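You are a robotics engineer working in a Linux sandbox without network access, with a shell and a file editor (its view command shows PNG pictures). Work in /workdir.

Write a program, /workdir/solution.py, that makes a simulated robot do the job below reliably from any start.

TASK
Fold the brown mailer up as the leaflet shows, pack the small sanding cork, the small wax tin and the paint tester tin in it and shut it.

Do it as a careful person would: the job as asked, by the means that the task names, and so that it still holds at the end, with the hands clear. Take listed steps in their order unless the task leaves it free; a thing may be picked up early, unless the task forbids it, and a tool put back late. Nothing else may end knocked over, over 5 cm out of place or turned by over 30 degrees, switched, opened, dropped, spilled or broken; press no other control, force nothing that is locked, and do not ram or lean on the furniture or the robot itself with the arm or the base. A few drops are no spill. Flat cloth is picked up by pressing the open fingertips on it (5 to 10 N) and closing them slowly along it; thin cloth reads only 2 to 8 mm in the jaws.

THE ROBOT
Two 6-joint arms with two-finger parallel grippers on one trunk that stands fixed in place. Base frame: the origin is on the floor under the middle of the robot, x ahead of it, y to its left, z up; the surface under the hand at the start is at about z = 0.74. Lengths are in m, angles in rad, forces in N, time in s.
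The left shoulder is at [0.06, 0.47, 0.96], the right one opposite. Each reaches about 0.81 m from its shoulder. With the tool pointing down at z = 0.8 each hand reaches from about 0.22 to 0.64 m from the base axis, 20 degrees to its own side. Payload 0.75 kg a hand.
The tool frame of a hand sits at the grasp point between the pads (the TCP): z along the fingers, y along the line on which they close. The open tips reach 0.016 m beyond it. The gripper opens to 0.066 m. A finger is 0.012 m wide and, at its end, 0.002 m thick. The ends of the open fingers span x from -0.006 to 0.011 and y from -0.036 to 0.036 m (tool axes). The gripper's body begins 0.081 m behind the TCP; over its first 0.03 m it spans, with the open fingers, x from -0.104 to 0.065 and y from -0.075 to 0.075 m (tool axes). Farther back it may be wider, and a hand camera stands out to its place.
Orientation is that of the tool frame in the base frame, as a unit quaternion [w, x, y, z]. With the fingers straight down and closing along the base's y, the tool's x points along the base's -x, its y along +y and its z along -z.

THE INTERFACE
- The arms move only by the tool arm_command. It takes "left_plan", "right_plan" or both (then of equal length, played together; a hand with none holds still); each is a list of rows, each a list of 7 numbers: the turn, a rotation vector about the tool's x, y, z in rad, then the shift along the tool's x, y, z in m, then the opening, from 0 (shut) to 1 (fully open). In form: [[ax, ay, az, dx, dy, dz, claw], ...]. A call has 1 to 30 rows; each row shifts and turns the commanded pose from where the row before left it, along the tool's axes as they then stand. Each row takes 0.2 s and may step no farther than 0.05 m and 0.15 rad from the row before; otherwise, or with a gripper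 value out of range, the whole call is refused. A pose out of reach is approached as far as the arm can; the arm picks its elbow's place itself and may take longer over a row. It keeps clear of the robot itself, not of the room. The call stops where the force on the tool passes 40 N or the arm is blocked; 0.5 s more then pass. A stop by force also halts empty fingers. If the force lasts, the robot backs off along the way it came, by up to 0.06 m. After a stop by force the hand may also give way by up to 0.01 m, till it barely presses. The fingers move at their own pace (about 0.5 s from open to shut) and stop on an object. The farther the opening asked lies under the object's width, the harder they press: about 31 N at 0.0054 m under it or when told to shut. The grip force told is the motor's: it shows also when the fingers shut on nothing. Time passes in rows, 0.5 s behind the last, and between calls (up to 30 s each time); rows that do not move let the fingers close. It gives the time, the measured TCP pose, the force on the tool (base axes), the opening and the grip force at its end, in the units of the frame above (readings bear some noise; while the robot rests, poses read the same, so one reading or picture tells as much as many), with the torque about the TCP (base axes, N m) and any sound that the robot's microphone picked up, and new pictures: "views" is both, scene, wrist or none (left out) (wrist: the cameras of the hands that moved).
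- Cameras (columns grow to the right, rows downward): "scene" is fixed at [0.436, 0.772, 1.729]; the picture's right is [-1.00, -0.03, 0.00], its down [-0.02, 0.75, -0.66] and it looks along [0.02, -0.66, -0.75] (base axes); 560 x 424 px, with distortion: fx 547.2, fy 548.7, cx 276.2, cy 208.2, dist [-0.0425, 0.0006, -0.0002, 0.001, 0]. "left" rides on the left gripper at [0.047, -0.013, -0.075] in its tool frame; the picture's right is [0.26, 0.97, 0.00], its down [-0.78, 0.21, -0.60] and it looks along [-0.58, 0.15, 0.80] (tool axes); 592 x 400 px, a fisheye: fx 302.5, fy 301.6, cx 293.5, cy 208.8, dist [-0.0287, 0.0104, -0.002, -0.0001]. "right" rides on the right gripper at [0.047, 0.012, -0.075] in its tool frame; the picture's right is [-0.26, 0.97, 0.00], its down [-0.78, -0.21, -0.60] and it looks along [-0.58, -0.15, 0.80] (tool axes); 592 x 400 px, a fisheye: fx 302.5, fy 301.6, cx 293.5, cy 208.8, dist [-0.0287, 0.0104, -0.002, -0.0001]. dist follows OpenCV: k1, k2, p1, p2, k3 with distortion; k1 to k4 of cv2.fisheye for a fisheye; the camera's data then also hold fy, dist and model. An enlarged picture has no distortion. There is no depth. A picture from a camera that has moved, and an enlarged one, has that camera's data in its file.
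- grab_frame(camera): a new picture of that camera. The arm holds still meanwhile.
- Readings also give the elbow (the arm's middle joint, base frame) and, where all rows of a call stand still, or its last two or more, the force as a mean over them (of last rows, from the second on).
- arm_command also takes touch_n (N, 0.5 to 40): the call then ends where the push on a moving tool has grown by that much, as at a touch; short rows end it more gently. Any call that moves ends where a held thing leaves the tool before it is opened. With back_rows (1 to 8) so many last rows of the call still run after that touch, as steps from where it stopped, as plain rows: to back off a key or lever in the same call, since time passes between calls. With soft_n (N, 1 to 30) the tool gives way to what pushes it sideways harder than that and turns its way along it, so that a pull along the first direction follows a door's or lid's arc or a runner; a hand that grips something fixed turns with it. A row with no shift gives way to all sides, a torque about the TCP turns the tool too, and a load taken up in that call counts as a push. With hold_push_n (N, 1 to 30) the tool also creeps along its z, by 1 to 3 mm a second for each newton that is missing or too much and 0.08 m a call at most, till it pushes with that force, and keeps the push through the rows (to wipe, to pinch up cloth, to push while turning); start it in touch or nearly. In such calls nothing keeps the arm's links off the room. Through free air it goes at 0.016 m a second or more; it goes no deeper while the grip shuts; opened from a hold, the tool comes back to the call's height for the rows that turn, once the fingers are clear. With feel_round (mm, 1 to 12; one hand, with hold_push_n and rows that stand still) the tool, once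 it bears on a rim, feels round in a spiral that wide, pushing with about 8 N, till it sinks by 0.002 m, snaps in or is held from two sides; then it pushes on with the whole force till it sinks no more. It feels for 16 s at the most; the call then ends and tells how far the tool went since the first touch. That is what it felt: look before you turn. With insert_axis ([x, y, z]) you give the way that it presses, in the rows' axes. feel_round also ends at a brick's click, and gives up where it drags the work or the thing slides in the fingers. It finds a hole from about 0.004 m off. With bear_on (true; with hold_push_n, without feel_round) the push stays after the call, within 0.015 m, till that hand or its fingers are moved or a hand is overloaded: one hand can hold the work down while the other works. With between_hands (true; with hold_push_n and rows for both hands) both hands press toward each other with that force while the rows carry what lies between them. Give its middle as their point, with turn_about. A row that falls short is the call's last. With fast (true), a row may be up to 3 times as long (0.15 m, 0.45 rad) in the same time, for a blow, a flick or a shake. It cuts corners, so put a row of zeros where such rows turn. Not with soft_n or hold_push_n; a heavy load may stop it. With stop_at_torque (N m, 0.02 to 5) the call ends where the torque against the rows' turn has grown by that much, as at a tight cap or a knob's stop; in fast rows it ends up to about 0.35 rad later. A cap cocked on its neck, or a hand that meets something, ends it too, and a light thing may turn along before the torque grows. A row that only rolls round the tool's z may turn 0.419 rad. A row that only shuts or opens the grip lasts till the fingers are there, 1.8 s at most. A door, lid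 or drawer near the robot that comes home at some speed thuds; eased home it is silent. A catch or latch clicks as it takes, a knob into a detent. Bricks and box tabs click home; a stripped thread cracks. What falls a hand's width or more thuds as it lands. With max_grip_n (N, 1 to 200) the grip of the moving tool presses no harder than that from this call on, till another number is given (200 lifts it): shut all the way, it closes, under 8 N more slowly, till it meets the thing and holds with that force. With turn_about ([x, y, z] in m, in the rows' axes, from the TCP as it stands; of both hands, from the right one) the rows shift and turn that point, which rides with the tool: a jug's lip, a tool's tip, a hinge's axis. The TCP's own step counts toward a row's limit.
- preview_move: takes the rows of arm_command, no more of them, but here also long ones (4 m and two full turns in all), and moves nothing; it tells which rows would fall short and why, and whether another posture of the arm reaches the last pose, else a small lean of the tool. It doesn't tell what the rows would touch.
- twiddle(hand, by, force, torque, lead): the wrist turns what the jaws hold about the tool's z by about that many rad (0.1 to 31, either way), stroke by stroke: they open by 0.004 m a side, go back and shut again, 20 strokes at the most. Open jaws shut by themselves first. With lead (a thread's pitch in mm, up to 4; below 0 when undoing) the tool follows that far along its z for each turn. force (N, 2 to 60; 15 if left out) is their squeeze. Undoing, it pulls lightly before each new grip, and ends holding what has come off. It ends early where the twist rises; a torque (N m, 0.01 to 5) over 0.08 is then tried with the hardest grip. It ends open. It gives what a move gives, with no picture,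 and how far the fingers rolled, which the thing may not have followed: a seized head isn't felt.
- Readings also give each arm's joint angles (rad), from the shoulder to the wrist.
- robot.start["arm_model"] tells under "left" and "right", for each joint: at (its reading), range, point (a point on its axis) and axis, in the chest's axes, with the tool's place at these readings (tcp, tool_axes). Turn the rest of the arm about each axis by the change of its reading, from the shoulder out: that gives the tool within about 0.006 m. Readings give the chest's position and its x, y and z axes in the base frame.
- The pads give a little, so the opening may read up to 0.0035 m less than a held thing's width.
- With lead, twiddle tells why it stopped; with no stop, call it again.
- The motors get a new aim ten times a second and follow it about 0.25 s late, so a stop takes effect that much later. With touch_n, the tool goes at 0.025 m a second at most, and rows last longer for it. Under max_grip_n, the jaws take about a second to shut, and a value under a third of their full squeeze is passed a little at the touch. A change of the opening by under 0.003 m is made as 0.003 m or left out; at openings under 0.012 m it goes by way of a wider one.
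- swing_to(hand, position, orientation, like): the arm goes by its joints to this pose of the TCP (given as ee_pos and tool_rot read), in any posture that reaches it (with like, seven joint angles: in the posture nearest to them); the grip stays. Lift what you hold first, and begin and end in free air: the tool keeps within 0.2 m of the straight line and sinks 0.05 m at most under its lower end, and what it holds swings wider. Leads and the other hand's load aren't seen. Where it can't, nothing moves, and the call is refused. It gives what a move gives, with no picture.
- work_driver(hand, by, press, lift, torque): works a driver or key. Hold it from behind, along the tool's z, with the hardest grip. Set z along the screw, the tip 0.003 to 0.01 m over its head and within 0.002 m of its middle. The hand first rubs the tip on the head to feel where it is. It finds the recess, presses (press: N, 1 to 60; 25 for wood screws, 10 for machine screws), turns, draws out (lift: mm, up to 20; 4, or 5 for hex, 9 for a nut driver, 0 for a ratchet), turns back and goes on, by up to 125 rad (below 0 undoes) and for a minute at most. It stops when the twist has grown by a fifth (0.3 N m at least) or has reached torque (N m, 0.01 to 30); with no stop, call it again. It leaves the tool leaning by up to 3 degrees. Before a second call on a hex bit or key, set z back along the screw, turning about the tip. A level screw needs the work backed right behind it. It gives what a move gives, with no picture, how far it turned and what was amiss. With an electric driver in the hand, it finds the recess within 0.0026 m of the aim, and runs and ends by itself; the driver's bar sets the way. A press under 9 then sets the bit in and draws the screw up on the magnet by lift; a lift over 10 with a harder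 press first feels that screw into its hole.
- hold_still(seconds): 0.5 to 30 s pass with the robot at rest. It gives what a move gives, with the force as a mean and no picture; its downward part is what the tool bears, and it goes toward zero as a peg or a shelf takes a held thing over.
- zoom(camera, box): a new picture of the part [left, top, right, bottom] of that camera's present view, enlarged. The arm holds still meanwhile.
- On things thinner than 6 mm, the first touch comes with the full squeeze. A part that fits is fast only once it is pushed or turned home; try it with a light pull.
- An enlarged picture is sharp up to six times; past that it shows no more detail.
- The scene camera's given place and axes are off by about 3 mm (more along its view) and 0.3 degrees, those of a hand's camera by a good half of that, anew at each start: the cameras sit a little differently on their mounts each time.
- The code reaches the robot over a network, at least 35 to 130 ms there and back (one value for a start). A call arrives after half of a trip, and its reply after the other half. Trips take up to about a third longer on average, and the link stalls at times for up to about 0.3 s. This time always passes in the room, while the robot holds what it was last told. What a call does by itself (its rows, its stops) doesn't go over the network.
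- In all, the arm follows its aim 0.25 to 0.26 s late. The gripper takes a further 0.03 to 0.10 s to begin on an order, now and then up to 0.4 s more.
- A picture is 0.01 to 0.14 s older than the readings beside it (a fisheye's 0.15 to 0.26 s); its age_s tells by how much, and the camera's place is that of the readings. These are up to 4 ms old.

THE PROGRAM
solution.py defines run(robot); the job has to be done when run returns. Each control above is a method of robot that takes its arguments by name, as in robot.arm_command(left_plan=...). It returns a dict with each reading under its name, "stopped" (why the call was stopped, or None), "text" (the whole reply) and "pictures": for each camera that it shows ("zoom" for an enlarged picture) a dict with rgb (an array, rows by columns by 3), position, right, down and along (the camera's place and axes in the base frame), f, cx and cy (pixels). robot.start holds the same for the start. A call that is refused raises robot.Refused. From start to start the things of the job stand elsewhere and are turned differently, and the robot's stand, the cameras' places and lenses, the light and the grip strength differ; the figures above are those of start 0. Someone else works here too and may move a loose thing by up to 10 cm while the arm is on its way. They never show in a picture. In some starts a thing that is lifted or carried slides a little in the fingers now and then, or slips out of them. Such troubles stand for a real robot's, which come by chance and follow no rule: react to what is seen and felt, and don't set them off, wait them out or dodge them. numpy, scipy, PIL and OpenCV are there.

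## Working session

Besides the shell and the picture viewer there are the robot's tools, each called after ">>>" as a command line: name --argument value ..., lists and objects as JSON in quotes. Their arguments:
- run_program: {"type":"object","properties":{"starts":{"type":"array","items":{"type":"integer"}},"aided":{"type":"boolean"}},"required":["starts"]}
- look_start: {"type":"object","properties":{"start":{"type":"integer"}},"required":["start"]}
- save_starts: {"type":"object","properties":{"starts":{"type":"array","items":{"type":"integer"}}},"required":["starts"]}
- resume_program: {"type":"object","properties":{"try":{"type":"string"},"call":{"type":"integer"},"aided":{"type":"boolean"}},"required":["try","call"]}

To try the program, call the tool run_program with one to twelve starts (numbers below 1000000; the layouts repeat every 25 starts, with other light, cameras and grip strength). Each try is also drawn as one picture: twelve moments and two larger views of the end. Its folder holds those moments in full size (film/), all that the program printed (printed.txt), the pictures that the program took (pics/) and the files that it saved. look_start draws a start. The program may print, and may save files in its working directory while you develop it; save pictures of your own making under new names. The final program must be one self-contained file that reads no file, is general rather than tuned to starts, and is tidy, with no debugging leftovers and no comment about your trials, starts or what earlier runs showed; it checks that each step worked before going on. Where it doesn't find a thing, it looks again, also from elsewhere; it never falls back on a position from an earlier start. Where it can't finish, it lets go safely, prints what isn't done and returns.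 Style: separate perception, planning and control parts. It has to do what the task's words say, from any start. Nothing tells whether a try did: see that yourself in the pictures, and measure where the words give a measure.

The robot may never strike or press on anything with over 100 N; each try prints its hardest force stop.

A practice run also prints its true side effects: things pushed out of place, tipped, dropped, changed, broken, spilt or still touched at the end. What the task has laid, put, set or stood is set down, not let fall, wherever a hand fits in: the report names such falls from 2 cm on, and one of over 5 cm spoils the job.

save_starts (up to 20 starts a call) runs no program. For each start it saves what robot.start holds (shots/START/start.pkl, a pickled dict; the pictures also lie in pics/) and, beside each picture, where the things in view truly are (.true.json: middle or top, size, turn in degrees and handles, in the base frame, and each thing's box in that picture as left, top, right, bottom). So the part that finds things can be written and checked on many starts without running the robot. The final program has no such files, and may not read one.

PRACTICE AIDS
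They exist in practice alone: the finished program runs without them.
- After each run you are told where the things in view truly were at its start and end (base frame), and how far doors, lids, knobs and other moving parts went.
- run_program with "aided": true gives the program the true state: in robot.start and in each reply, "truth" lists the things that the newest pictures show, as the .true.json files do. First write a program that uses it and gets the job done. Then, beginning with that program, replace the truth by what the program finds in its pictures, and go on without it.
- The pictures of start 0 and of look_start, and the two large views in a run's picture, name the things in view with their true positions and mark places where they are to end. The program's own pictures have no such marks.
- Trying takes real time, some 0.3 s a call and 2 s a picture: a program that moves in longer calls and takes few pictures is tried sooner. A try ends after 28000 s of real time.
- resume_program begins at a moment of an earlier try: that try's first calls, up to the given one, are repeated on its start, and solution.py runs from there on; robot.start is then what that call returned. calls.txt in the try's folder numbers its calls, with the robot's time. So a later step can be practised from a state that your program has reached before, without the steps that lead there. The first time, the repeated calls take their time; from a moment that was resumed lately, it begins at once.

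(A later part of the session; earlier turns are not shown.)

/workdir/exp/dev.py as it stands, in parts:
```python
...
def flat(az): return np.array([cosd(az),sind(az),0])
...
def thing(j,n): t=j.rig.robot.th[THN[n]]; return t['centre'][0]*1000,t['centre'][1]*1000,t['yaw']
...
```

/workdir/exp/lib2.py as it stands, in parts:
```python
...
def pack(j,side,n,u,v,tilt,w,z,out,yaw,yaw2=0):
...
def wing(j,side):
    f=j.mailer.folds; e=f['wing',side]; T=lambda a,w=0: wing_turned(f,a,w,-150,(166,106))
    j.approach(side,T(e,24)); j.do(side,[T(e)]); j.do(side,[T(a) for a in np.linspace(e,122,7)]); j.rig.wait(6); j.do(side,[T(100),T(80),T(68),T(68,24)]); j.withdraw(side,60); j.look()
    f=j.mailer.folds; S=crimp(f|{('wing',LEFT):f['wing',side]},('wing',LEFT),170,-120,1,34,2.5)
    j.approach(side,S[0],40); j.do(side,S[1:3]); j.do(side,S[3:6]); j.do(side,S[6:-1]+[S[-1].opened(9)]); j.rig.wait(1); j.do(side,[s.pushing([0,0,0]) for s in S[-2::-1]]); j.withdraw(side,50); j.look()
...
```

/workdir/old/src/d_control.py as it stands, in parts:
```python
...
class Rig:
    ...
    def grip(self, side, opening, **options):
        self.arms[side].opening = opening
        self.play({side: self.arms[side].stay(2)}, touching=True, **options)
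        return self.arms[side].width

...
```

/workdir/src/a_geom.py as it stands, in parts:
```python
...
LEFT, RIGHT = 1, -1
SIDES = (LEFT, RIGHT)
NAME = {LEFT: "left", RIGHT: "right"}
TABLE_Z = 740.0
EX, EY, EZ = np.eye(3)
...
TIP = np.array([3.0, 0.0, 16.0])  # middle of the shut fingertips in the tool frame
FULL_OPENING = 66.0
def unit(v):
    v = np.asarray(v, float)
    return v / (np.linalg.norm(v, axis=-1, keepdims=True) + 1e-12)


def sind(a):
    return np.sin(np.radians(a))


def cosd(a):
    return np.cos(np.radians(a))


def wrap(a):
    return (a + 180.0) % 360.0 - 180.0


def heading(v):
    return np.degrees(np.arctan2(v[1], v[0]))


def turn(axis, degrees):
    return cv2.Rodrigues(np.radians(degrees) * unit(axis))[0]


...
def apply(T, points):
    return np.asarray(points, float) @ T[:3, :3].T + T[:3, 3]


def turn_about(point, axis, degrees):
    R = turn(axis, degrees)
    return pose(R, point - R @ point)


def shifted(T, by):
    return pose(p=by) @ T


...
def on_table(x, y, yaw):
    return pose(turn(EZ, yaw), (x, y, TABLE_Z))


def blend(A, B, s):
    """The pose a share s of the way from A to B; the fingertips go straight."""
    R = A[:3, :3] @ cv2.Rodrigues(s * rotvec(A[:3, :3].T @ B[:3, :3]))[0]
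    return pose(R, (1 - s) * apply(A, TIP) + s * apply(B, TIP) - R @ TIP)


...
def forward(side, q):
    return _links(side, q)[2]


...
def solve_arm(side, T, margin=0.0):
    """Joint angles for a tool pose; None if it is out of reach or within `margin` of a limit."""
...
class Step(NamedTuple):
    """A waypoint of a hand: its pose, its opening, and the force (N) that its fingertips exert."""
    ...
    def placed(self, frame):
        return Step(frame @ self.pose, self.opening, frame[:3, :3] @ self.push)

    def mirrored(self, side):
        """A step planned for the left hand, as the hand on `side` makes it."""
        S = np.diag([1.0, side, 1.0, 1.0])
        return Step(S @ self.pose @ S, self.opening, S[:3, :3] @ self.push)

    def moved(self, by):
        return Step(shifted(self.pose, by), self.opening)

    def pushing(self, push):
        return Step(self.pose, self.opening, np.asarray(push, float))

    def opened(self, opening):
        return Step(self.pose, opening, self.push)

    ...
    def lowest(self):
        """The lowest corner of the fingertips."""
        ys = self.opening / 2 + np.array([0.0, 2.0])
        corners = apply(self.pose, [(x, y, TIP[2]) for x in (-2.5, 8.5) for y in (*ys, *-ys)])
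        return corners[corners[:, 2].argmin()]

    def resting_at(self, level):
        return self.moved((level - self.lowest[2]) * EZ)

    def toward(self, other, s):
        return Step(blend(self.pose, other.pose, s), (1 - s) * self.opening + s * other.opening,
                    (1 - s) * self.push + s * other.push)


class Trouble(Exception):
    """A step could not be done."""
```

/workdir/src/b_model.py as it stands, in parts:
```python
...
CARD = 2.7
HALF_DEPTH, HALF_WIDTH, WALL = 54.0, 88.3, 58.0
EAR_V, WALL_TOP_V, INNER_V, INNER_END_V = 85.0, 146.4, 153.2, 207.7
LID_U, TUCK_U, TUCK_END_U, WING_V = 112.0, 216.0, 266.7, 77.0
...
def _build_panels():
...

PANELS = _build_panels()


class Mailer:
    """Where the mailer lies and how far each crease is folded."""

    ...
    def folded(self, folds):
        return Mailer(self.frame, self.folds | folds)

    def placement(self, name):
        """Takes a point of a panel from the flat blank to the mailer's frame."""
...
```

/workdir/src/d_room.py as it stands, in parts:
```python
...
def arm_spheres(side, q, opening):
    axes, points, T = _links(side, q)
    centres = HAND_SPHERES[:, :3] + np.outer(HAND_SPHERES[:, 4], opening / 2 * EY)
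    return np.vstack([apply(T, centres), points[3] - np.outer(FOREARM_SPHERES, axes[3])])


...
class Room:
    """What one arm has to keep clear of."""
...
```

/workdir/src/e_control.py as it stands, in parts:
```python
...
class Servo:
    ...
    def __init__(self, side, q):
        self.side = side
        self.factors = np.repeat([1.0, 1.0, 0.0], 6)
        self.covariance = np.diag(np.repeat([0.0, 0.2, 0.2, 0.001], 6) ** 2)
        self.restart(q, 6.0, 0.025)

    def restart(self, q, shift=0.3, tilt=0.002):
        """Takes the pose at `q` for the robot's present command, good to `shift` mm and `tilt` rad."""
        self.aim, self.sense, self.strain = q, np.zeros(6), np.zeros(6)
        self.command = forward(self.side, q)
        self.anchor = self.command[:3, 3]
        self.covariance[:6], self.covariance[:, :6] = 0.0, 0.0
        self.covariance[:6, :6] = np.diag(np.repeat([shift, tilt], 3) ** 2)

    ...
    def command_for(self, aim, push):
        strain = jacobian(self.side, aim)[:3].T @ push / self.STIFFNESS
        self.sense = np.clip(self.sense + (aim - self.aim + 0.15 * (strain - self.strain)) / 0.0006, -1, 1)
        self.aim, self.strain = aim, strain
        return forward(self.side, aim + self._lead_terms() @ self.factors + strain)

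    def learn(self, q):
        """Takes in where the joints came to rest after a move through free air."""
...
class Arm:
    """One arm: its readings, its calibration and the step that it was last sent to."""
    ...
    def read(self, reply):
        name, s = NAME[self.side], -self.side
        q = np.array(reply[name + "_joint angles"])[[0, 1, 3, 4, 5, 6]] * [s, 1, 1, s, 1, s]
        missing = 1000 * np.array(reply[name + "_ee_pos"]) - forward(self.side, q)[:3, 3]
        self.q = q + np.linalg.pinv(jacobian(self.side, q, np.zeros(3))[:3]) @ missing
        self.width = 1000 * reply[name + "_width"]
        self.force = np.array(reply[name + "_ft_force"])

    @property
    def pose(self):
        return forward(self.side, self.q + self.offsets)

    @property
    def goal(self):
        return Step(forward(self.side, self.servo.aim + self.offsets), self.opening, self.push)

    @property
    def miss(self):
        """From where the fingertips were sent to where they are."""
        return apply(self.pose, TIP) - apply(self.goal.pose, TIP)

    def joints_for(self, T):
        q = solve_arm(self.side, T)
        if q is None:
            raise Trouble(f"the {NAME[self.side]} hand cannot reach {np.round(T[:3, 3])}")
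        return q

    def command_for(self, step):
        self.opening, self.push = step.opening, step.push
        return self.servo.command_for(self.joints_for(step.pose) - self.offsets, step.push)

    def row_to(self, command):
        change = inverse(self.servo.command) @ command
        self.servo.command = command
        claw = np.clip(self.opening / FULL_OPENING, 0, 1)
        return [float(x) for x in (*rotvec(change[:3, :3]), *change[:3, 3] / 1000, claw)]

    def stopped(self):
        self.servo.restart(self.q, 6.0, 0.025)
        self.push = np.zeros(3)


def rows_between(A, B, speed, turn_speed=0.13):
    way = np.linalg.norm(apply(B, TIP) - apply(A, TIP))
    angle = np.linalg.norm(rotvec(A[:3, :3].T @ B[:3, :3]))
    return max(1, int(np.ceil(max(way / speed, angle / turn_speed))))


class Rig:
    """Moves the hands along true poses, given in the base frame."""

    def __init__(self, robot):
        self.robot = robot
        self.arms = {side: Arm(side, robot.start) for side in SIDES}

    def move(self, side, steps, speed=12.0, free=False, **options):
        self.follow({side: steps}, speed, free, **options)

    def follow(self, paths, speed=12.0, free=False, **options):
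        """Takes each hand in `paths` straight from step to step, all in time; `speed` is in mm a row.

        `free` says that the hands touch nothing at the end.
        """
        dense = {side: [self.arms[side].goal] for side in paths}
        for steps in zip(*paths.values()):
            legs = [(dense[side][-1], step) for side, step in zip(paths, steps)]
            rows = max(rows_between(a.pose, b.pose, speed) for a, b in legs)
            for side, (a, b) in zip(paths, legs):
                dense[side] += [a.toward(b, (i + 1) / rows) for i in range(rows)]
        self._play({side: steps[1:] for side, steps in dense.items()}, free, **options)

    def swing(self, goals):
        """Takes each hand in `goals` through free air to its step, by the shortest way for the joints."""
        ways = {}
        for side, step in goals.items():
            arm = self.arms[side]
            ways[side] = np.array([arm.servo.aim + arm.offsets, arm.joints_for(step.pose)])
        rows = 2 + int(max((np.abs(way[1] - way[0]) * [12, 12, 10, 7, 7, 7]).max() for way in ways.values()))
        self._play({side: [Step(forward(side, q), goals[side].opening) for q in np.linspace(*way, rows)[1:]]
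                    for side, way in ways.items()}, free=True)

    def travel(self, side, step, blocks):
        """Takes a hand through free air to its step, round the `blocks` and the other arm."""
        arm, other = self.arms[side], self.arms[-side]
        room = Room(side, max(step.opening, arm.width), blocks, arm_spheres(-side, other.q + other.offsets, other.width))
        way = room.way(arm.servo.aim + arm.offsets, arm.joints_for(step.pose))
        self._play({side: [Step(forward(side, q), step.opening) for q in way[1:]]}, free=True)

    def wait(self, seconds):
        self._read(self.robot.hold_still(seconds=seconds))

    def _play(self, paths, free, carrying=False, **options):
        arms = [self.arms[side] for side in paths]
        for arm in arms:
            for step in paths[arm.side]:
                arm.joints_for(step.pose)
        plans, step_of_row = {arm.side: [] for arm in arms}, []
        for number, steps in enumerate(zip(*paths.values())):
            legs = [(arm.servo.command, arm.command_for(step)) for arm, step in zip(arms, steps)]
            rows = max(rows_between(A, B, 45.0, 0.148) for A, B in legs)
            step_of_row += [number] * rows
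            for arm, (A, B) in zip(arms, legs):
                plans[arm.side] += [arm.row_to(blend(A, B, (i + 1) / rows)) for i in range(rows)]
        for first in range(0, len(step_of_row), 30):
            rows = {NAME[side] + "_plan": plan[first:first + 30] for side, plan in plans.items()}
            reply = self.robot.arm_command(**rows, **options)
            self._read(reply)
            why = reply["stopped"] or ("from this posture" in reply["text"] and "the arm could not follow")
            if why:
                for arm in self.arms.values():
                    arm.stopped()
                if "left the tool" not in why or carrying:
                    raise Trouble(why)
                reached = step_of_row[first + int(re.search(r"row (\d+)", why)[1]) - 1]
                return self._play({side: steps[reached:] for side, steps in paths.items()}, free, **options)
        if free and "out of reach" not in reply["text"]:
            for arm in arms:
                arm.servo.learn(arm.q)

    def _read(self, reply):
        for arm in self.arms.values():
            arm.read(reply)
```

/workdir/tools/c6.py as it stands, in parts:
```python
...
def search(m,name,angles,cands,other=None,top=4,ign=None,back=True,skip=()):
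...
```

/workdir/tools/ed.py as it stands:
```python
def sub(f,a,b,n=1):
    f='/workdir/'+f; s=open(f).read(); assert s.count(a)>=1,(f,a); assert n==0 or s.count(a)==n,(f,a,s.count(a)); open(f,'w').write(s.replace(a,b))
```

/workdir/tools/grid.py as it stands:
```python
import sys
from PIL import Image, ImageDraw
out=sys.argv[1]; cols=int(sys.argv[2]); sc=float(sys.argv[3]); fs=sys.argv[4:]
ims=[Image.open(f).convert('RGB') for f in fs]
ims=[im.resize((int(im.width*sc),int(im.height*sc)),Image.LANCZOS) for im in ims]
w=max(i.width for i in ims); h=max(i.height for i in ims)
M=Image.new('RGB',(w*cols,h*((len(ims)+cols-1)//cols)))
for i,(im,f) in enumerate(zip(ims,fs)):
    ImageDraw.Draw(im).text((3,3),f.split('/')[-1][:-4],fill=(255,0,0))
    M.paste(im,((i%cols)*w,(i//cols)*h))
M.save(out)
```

```bash
cd /workdir && cp -r src old/src_054 && cp exp/dev.py old/dev_054.py && python3 - <<'EOF'
exec(open('/workdir/tools/ed.py').read())
sub('src/b_model.py','''PANELS = _build_panels()
''','''PANELS = _build_panels()
BACK, FRONT = 1, -1
WALL_AT = {BACK: "back", FRONT: "front"}
EAR_AT = {BACK: "back ear", FRONT: "front ear"}
''',1)
open('src/b_model.py','a').write('''class Thing(NamedTuple):
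    """A thing to pack. Its frame lies under its middle; the jaws close along its y, across `width`."""

    name: str
    length: float
    width: float
    height: float
    is_round: bool

    @property
    def radius(self):
        return self.width / 2 if self.is_round else np.hypot(self.length, self.width) / 2


PAINT = Thing("paint tester tin", 44.0, 44.0, 26.0, True)
CORK = Thing("sanding cork", 68.0, 44.0, 19.0, False)
WAX = Thing("wax tin", 50.0, 50.0, 20.0, True)
THINGS = (PAINT, CORK, WAX)


''')
EOF
cat > src/d_plan.py <<'EOF'
# ======================================================================================
# Planning. Strokes are lists of steps for the left hand in the mailer's frame; the right hand
# mirrors them. `end` is BACK or FRONT.
# ======================================================================================

WIDE = 62.0
SKIN = CARD / 2 + 1.0  # from the middle of the card to the middle of a fingertip that touches it
NEAR_BENCH = on_table(305, 0, 0)  # where both hands can work on the mailer while its lid lies flat
BENCH = on_table(428, 0, 0)  # and once the lid is up


def hand(point, tilt, roll, opening=0.0, jaw=0):
    """The step that puts a fingertip (`jaw` +1 or -1), or the middle between both, at `point`.

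    The hand leans outward by `tilt`. At `roll` 0 the jaw +1 lies toward the lid and the hand's camera
    outward; at 90 that jaw lies outward and the camera toward the front.
    """
    upright = np.array([[0, 1.0, 0], [1, 0, 0], [0, 0, -1]])
    R = turn(EX, -tilt) @ turn(EZ, roll) @ upright
    return Step(pose(R, point - R @ (TIP + jaw * (opening / 2 + 1) * EY)), opening)


def pinch(folds, name, point, toward, face=1, opening=0.0, jaw=0):
    """Jaws round a panel, the fingertips at its `point` and pointing `toward` a heading, both as it lay flat.

    With `face` 1 the jaw +1 is on the panel's outside. With a `jaw` given, that one touches the panel.
    """
    z, y = np.array([cosd(toward), sind(toward), 0]), -face * EZ
    R = np.stack([np.cross(y, z), y, z], 1)
    touching = TIP + jaw * max(opening - CARD, 0) / 2 * EY
    return Step(Mailer(None, folds).placement(name) @ pose(R, [*point, CARD / 2] - R @ touching), opening)


def backed_off(step, distance):
    return step.moved(-distance * step.pose[:3, 2])


# ---- looking


def aimed(tips, target, roll):
    """Open jaws at `tips`, with the hand's camera looking past them at `target` (base frame)."""
    ray = unit(np.subtract(target, tips))
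    R = turn(EZ, heading(ray) + 90) @ hand(np.zeros(3), np.degrees(np.arccos(-ray[2])), roll).pose[:3, :3] @ turn(EY, 18)
    return Step(pose(R, tips - R @ TIP), FULL_OPENING)


def lookout():
    return aimed(apply(BENCH, [-30, 195, 200]), apply(BENCH, [-5, 0, 35]), 0)


def calibration_views(target, extra_height):
    """Looks at one place from postures that differ in every joint."""
    views = (((430, 230, 100), 0), ((440, 120, 130), -85), ((370, 30, 150), -40), ((290, 60, 140), 30), ((330, 190, 110), 85))
    return [aimed(np.add(tips, (0, 0, TABLE_Z + extra_height)), target, roll) for tips, roll in views]


# ---- holding and moving the mailer


def floor_hold():
    return hand([-16, 56, 0], 53, 0, 36).resting_at(CARD).pushing(-20 * EZ)


def flap_hold():
    return hand([0, 140, 0], 45, 0, 60).resting_at(CARD).pushing(-14 * EZ)


def rim_hold():
    """Both fingertips on top of a finished side wall, clear of the way of the lid's wing."""
    step = hand([-10, 0, 0], 52, 0, 50).resting_at(WALL + CARD)
    return step.moved((HALF_WIDTH - 2.8 - step.lowest[1]) * EY).pushing([0, -3, -15])


def front_hold(wall):
    return pinch({"front": wall}, "front", (-88, 35), -32, -1)


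def drag(frame, target):
    """For each hand that takes part, steps (base frame) that drag the mailer toward `target`; and where it gets to."""
    yaw = heading(frame[:3, 0])
    spin = np.clip(wrap(heading(target[:3, 0]) - yaw), -50, 50)
    middle, spread = ([0, 0, 0], 135) if abs(spin) < 15 else ([45, 0, 0], 70)
    start, end = apply(frame, middle), apply(target, middle)

    def fingers(side, share, spread):
        point = start + share * (end - start) + turn(EZ, (share - 0.7) * spin) @ (side * spread * EY)
        return hand(point * [1, side, 1], 45, 0, 20).mirrored(side).resting_at(TABLE_Z + CARD)

    shares = np.linspace(0, 1, 5)
    paths = {side: [fingers(side, share, spread) for share in shares] for side in SIDES}
    if not all(reaches(side, path) for side, path in paths.items()):
        side = LEFT if start[1] > 0 else RIGHT
        paths, spin = {side: [fingers(side, share, 0) for share in shares]}, 0
    return paths, shifted(turn_about(start, EZ, spin) @ frame, end - start)


def reaches(side, steps):
    """Whether an arm can go through these steps (base frame) without a twirl of its wrist."""
    joints = [solve_arm(side, step.pose, 0.1) for step in steps]
    return all(q is not None and q[4] > 0.25 for q in joints) and np.abs(np.diff(joints, axis=0)).max() < 1.5


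# ---- lifting flaps off the table


def at_edge(point, tilt=5.0):
    return hand(point, tilt, 90, WIDE, 1)


def nip_arc(start, radius, top, force):
    """A fingertip that presses against a flap's cut edge carries it up by friction."""
    return [at_edge(start + radius * np.array([0, cosd(a) - 1, sind(a)]), 5 - a / 4)
            .pushing([0, -force * cosd(a), -force * sind(a)]) for a in np.linspace(0, top, 5)[1:]]


# ---- front and back wall


def ear_held_low(end, wall, ear=50.0, opening=0.0):
    name = EAR_AT[end], LEFT
    return pinch({WALL_AT[end]: wall, name: ear}, name, (end * 92, 94), -118 if end == BACK else -70, 1, opening, 1)


def under_ear(end):
    """The outer jaw slides under a raised ear as a wedge, and the jaws shut on it."""
    slide = [hand([end * u, v, z], 58, 90, WIDE, 1) for u, v, z in ((82, 146, 12), (82, 141, 3), (84, 124, 3), (90, 102, 5))]
    return slide + [ear_held_low(end, 0, 45, WIDE)] + [ear_held_low(end, 0, 50, w) for w in (50, 40, 30, 20, 10, 0, 0)]


def wall_raised(end, angles):
    return [ear_held_low(end, a, np.interp(a, [0, 60, 80], [50, 40, 30] if end == BACK else [50, 48, 48])) for a in angles]


def wall_led(end, wall, ear=None):
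    """A grip on an ear by which its wall can be bent right over: the ear is turned so that the hand stays aloft."""
    name = EAR_AT[end], LEFT
    if ear is None:
        ear = np.interp(wall, [60, 80, 105, 135], [25, 12, -15, -20])
    return pinch({WALL_AT[end]: wall, name: ear}, name, (end * 90, 106), -90 - end * 38, -end)


# ---- ears, wings and tuck flap


class Flap(NamedTuple):
    """How a free flap is gripped to turn it, and how the jaws come at it to crimp its crease."""

    grip: tuple
    toward: float
    face: int
    crimp_toward: float = 0.0
    crimp_radius: float = 0.0
    crimp_force: float = 0.0


FLAPS = {
    ("back ear", LEFT): Flap((88, 108), -140, 1, -120, 24, 1.5),
    ("front ear", LEFT): Flap((-88, 108), -16, -1, -60, 24, 1.5),
    ("wing", LEFT): Flap((167, 106), -150, 1, -120, 34, 2.5),
    "tuck": Flap((246, 57), -105, -1),
}


def flap_held(folds, name, angle):
    flap = FLAPS[name]
    return pinch(folds | {name: angle}, name, flap.grip, flap.toward, flap.face)


def crimp(folds, name):
    """One jaw sweeps a flap round from behind; then both press it down on the panel that bears it."""
    panel, flap = PANELS[name], FLAPS[name]
    foot, radius = panel.hinge + flap.grip[0] * EX, flap.crimp_radius

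    def sweep(angle, room):
        opening = radius * sind(angle if angle > 130 else min(angle, 90)) + room
        point = foot + (radius * cosd(angle) + SKIN * sind(angle)) * panel.outward
        step = pinch({}, "floor", point[:2], flap.crimp_toward, flap.face, opening)
        step = step.moved((radius * sind(angle) - SKIN * cosd(angle) - opening / 2 - 1) * EZ)
        push = -flap.crimp_force * np.clip((angle - folds[name]) / 50, 0, 1) * panel.outward
        return step.pushing(push).placed(Mailer(None, folds).placement(panel.parent))

    angles = np.linspace(min(folds[name] - 30, 60), 120, 6)
    return [sweep(angle, 12) for angle in angles] + [sweep(140, 8), sweep(157, 5.5), sweep(172, 4.5)]


# ---- side walls


def on_inner(outer, top, inner):
    """Where (v, z) a fingertip touches the outside of the inner wall."""
    mailer = Mailer(None, {("outer", LEFT): outer, ("top", LEFT): top, ("inner", LEFT): inner})
    return apply(mailer.placement(("inner", LEFT)), [0, INNER_V + 20, -1])[1:]


def side_raised():
    """The outer jaw slides under the inner wall, raises the side and lays the inner wall level."""

    def outer_jaw(place, lean):
        point = np.array([-15.0, *place])
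        return hand(point, 58 - lean / 3, 90, WIDE, 1).placed(turn_about(point, EY, -lean))

    slide = [outer_jaw(place, 0) for place in ((222, 12), (217, 3), (195, 3), (172, 4))]
    return slide + [outer_jaw(on_inner(*folds), folds[0] / 9) for folds in (
        (10, 12, 12), (30, 10, 10), (50, 10, 10), (70, 12, 12), (90, 16, 14), (91, 32, 18), (91, 48, 22), (91, 62, 26))]


def astride(place, tilt, opening, jaw):
    """The jaws on either side of a side wall, with the inner (+1) or outer (-1) fingertip at `place` (v, z)."""
    point = np.array([-18.0, *place])
    return hand(point, tilt, -90, opening, jaw).placed(turn_about(point, EY, -7))


def side_pinched(height, opening):
    return astride((HALF_WIDTH + SKIN, height), 0, opening, -1)


def side_rolled():
    """The inner jaw tips the inner wall into the box; then the jaws go down wide and gather the side at its foot."""
    tipping = [astride(on_inner(*folds), 12, WIDE, 1)
               for folds in ((40, 15, 5), (65, 25, 10), (88, 40, 20), (88, 62, 28), (86, 72, 40))]
    closing = [astride(on_inner(88, 72, 40), 12, w, 1) for w in (50, 40)]
    sinking = [astride((HALF_WIDTH + SKIN + 1, z), tilt, w, -1)
               for z, tilt, w in ((48, 10, 29), (42, 6, 26), (34, 2, 26), (24, 0, 30), (18, 0, 33), (10, 0, 35))]
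    return tipping + closing + sinking + [side_pinched(10, w) for w in (29, 23, 17, 9.5)]


def tabs_seated():
    """The jaws ease off and rise, close lightly, and rub the inner wall down till its tabs drop into their slots."""
    low, high = side_pinched(10, 9.5), side_pinched(15, 9.5)
    return [low.opened(14), high.opened(14), high.opened(14)], [high] * 4 + [side_pinched(2, 9.5)]


# ---- lid


def lid_led(lid, tuck, reach=30.0):
    """One fingertip on the outside of the lid and one on that of the tuck flap, `reach` from their crease."""
    mailer = Mailer(None, {"back": 90, "lid": lid, "tuck": tuck})
    on_lid = apply(mailer.placement("lid"), [TUCK_U - 20, 0, -0.5])
    on_tuck = apply(mailer.placement("tuck"), [TUCK_U + reach, 0, -0.5])
    lean = np.interp(lid, [0, 60], [62, 5])
    y = unit(on_lid - on_tuck)
    z = cosd(lean) * np.cross(EY, y) - sind(lean) * EY
    R = np.stack([np.cross(y, z), y, z], 1)
    return Step(pose(R, (on_lid + on_tuck) / 2 - R @ (TIP + 5 * EX)), np.linalg.norm(on_lid - on_tuck))


def lid_pressed(lid, opening=0.0):
    point = apply(Mailer(None, {"back": 90, "lid": lid}).placement("lid"), [TUCK_U - 18, 0, -1])
    return hand(point, 5, 0, opening, 1)


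def lid_tucked(lid, tuck):
    """Brings the lid down while it curls the tuck flap in, until that is behind the front wall."""
    stages = [(20, 58), (32, 78), (42, 98), (50, 114), (62, 116), (68, 112, 26), (73, 108, 22)]
    return ([lid_led(lid, tuck - 10, 25)] + [lid_led(max(a, lid), max(b, tuck), *reach) for a, b, *reach in stages]
            + [lid_led(74, 60, 20), lid_pressed(76, 20)])


# ---- things


class Berth(NamedTuple):
    """Where a thing is set down in the box, how the hand leans meanwhile, and how far it is then pushed outward."""

    u: float
    v: float
    yaw: float
    tilt: float
    outward: float


BERTHS = {PAINT: Berth(-12, 28, 0, 12, 24), CORK: Berth(2, -28, 0, 16, 24), WAX: Berth(22, 10, -20, 27, 0)}
PARKING = [on_table(x, y, 50) for x in range(290, 451, 20) for y in range(395, 516, 20)]
HANDOVER = [on_table(x, y, 40) for x in range(310, 411, 20) for y in range(20, 141, 20)]


def at_thing(place, tilt, opening=0.0):
    """Jaws round a thing whose frame is `place`; the hand leans back from its x by `tilt`."""
    R = turn(EY, -tilt) @ turn(EX, 180)
    return Step(place @ pose(R, -R @ TIP), opening).resting_at(place[2, 3] + 6)


def in_the_way(place):
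    """Whether a thing lies where the blank or the hands will pass while the mailer is folded."""
    return place[1, 3] < 370


def grasp_for(thing, place, sides, tilts):
    """The first hand of `sides` that can take a thing: that side, the thing's frame as it is gripped, and the tilt."""
    turns = range(-180, 180, 15) if thing.is_round else [flip + slack for flip in (0, 180) for slack in (0, -12, 12, -24, 24)]
    for side in sides:
        options = []
        for tilt in tilts:
            for angle in turns:
                frame = place @ pose(turn(EZ, angle))
                step = at_thing(frame, tilt)
                if reaches(side, [backed_off(step, 60), step, step.moved(40 * EZ)]):
                    askew = 0 if thing.is_round else abs(sind(angle))
                    options.append((abs(tilt) / 15 + 15 * askew, frame, tilt))
        if options:
            return side, options
    return None, []


def crowding(frame, others):
    """How near the open fingers at `frame` would come to the `others` (thing, place)."""
    fingers = apply(frame, [[0, 40, 0], [0, -40, 0]])
    return sum(max(0.0, thing.radius + 22 - cdist(fingers, [place[:3, 3]]).min()) for thing, place in others)


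def pushed_out(step, thing, berth):
    """The inner finger pushes a thing toward the side wall, while the hand leans away from that wall."""
    sign = np.sign(berth.v)
    inner_tip = apply(step.pose, TIP) - sign * step.opening / 2 * EY
    return step.placed(turn_about(inner_tip, EX, sign * berth.outward * 0.75)).moved(sign * berth.outward * EY)


EOF
python3 - <<'EOF'
exec(open('/workdir/tools/ed.py').read())
sub('src/e_control.py','''    def stopped(self):
        self.servo.restart(self.q, 6.0, 0.025)
''','''    def stopped(self):
        """A stop leaves the arm at rest where it is, under a command that has to be guessed anew."""
        self.servo.restart(self.q)
        self.servo.command = self.servo.command_for(self.q, np.zeros(3))
''',1)
sub('src/e_control.py','self.restart(q, 6.0, 0.025)','self.restart(q)',1)
sub('src/e_control.py','''    def restart(self, q, shift=0.3, tilt=0.002):
        """Takes the pose at `q` for the robot's present command, good to `shift` mm and `tilt` rad."""''','''    def restart(self, q):
        """Takes the pose at `q` as a rough guess of the robot's present command."""''',1)
sub('src/e_control.py','np.repeat([shift, tilt], 3)','np.repeat([6.0, 0.025], 3)',1)
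s=open('src/e_control.py').read()
s=s[:s.index('class Rig:')]+'''class Rig:
    """Moves the hands along true poses, given in the base frame."""

    def __init__(self, robot):
        self.robot = robot
        self.arms = {side: Arm(side, robot.start) for side in SIDES}
        self.clicks = 0

    def move(self, side, steps, speed=12.0, free=False, carrying=False):
        self.follow({side: steps}, speed, free, carrying)

    def follow(self, paths, speed=12.0, free=False, carrying=False):
        """Takes each hand in `paths` straight from step to step, all in time; `speed` is in mm a row.

        `free` says that the hands touch nothing at the end.
        """
        dense = {side: [self.arms[side].goal] for side in paths}
        for steps in zip(*paths.values()):
            legs = [(dense[side][-1], step) for side, step in zip(paths, steps)]
            rows = max(rows_between(a.pose, b.pose, speed) for a, b in legs)
            for side, (a, b) in zip(paths, legs):
                dense[side] += [a.toward(b, (i + 1) / rows) for i in range(rows)]
        self._play({side: steps[1:] for side, steps in dense.items()}, free, carrying)

    def travel(self, side, step, blocks, carrying=False):
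        """Takes a hand through free air to its step, round the `blocks` and the other arm."""
        arm, other = self.arms[side], self.arms[-side]
        if np.allclose(step.pose, arm.goal.pose, atol=1e-3) and step.opening == arm.opening:
            return
        room = Room(side, max(step.opening, arm.width), blocks, other.spheres)
        way = room.way(arm.servo.aim + arm.offsets, arm.joints_for(step.pose))
        self._play({side: [Step(forward(side, q), step.opening) for q in way[1:]]}, True, carrying)

    def wait(self, seconds):
        self._read(self.robot.hold_still(seconds=seconds))

    def picture(self, camera):
        return self.robot.grab_frame(camera=camera)["pictures"][camera]

    def _play(self, paths, free, carrying):
        arms = [self.arms[side] for side in paths]
        for arm in arms:
            for step in paths[arm.side]:
                arm.joints_for(step.pose)
        plans, step_of_row = {arm.side: [] for arm in arms}, []
        for number, steps in enumerate(zip(*paths.values())):
            legs = [(arm.servo.command, arm.command_for(step)) for arm, step in zip(arms, steps)]
            rows = max(rows_between(A, B, 45.0, 0.148) for A, B in legs)
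            step_of_row += [number] * rows
            for arm, (A, B) in zip(arms, legs):
                plans[arm.side] += [arm.row_to(blend(A, B, (i + 1) / rows)) for i in range(rows)]
        for first in range(0, len(step_of_row), 30):
            reply = self.robot.arm_command(**{NAME[side] + "_plan": plan[first:first + 30] for side, plan in plans.items()})
            self._read(reply)
            why = reply["stopped"] or ("from this posture" in reply["text"] and "the arm could not follow")
            if why:
                rest = {side: [arm.goal] * (step_of_row[-1] + 1) for side, arm in self.arms.items()} | paths
                for arm in self.arms.values():
                    arm.stopped()
                # Card that slides through loose jaws is reported as a lost load, too.
                if "left the tool" not in why or carrying:
                    raise Trouble(why)
                reached = step_of_row[first + int(re.search(r"row (\\d+)", why)[1]) - 1]
                return self._play({side: steps[reached:] for side, steps in rest.items()}, False, carrying)
        if free and "out of reach" not in reply["text"]:
            for arm in arms:
                arm.servo.learn(arm.q)

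    def _read(self, reply):
        self.clicks += str(reply.get("heard")).count("click")
        for arm in self.arms.values():
            arm.read(reply)


'''
s=s.replace('''    @property
    def miss(self):''','''    @property
    def spheres(self):
        return arm_spheres(self.side, self.q + self.offsets, self.width)

    @property
    def miss(self):''')
open('src/e_control.py','w').write(s)
EOF
grep -h "left the tool" runs/0*/log.txt | cut -c1-90 | sed 's/call [0-9]*//; s/row [0-9]*/row N/' | sort | uniq -c; grep -h "stopped'" runs/0*/log.txt | grep -v "left the tool" | cut -c1-190 | tail -4
```

```text
      7    {'stopped': 'stopped in row N (left hand): the held thing left the tool; the co
['stopped', 'text', 't', 'left_ee_pos', 'left_tool_rot', 'left_ft_force', 'left_torque', 'left_width', 'left_finger_force', 'left_joint angles', 'left_elbow', 'right_ee_pos', 'right_tool_rot
  call 230 {'stopped': 'stopped in row 2 (left hand): the force on the tool passed its limit at 40 N (the readings are from after the stop); the commanded pose is now the measured one'}
  call 238 {'stopped': 'stopped in row 5 (left hand): the force on the tool passed its limit at 40 N (the readings are from after the stop); the commanded pose is now the measured one'}
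  call 240 {'stopped': 'stopped in row 5 (left hand): the force on the tool passed its limit at 42 N (the readings are from after the stop); the commanded pose is now the measured one'}
```

```bash
cd /workdir && ls && wc -l src/*.py exp/*.py && cat mk.sh last.sh
```

```text
exp
last.sh
mk.sh
old
pics
runs
shots
solution.py
src
start0
tools
view
   192 src/a_geom.py
    97 src/b_model.py
    42 src/c_percept.py
   319 src/d_plan.py
    91 src/d_room.py
   201 src/e_control.py
    57 src/f_job.py
    31 exp/base0.py
   135 exp/dev.py
    18 exp/e1.py
    18 exp/e10.py
    22 exp/e11.py
    14 exp/e12.py
    21 exp/e13.py
    20 exp/e14.py
    28 exp/e15.py
    13 exp/e16.py
    35 exp/e17.py
    26 exp/e18.py
    28 exp/e19.py
    13 exp/e2.py
    39 exp/e20.py
    28 exp/e21.py
    27 exp/e22.py
    27 exp/e23.py
    29 exp/e24.py
    29 exp/e25.py
    35 exp/e26.py
    36 exp/e27.py
    31 exp/e28.py
    30 exp/e29.py
    15 exp/e3.py
    30 exp/e30.py
    38 exp/e31.py
    72 exp/e32.py
    77 exp/e33.py
    74 exp/e34.py
    17 exp/e4.py
    13 exp/e5.py
    20 exp/e6.py
    28 exp/e7.py
    30 exp/e8.py
    16 exp/e9.py
    33 exp/lib1.py
    33 exp/lib2.py
  2228 total
#!/bin/bash
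# mk.sh exp/x.py [checkpoint.pkl]
cd /workdir; cat src/*.py exp/dev.py > solution.py
[ -n "$2" ] && echo "CK='$(base64 -w0 $2)'" >> solution.py
cat $1 >> solution.py; python3 -c "import ast;ast.parse(open('solution.py').read())"; date
#!/bin/bash
cd /workdir; date; D=$(ls -d runs/* | tail -1); echo $D; cat $D/log.txt; P=$(ls $D/pics/*.png | grep -v /000_ | tail -${1:-9}); [ -n "$P" ] && python3 tools/grid.py view/a.png ${2:-3} ${3:-0.8} $P
```

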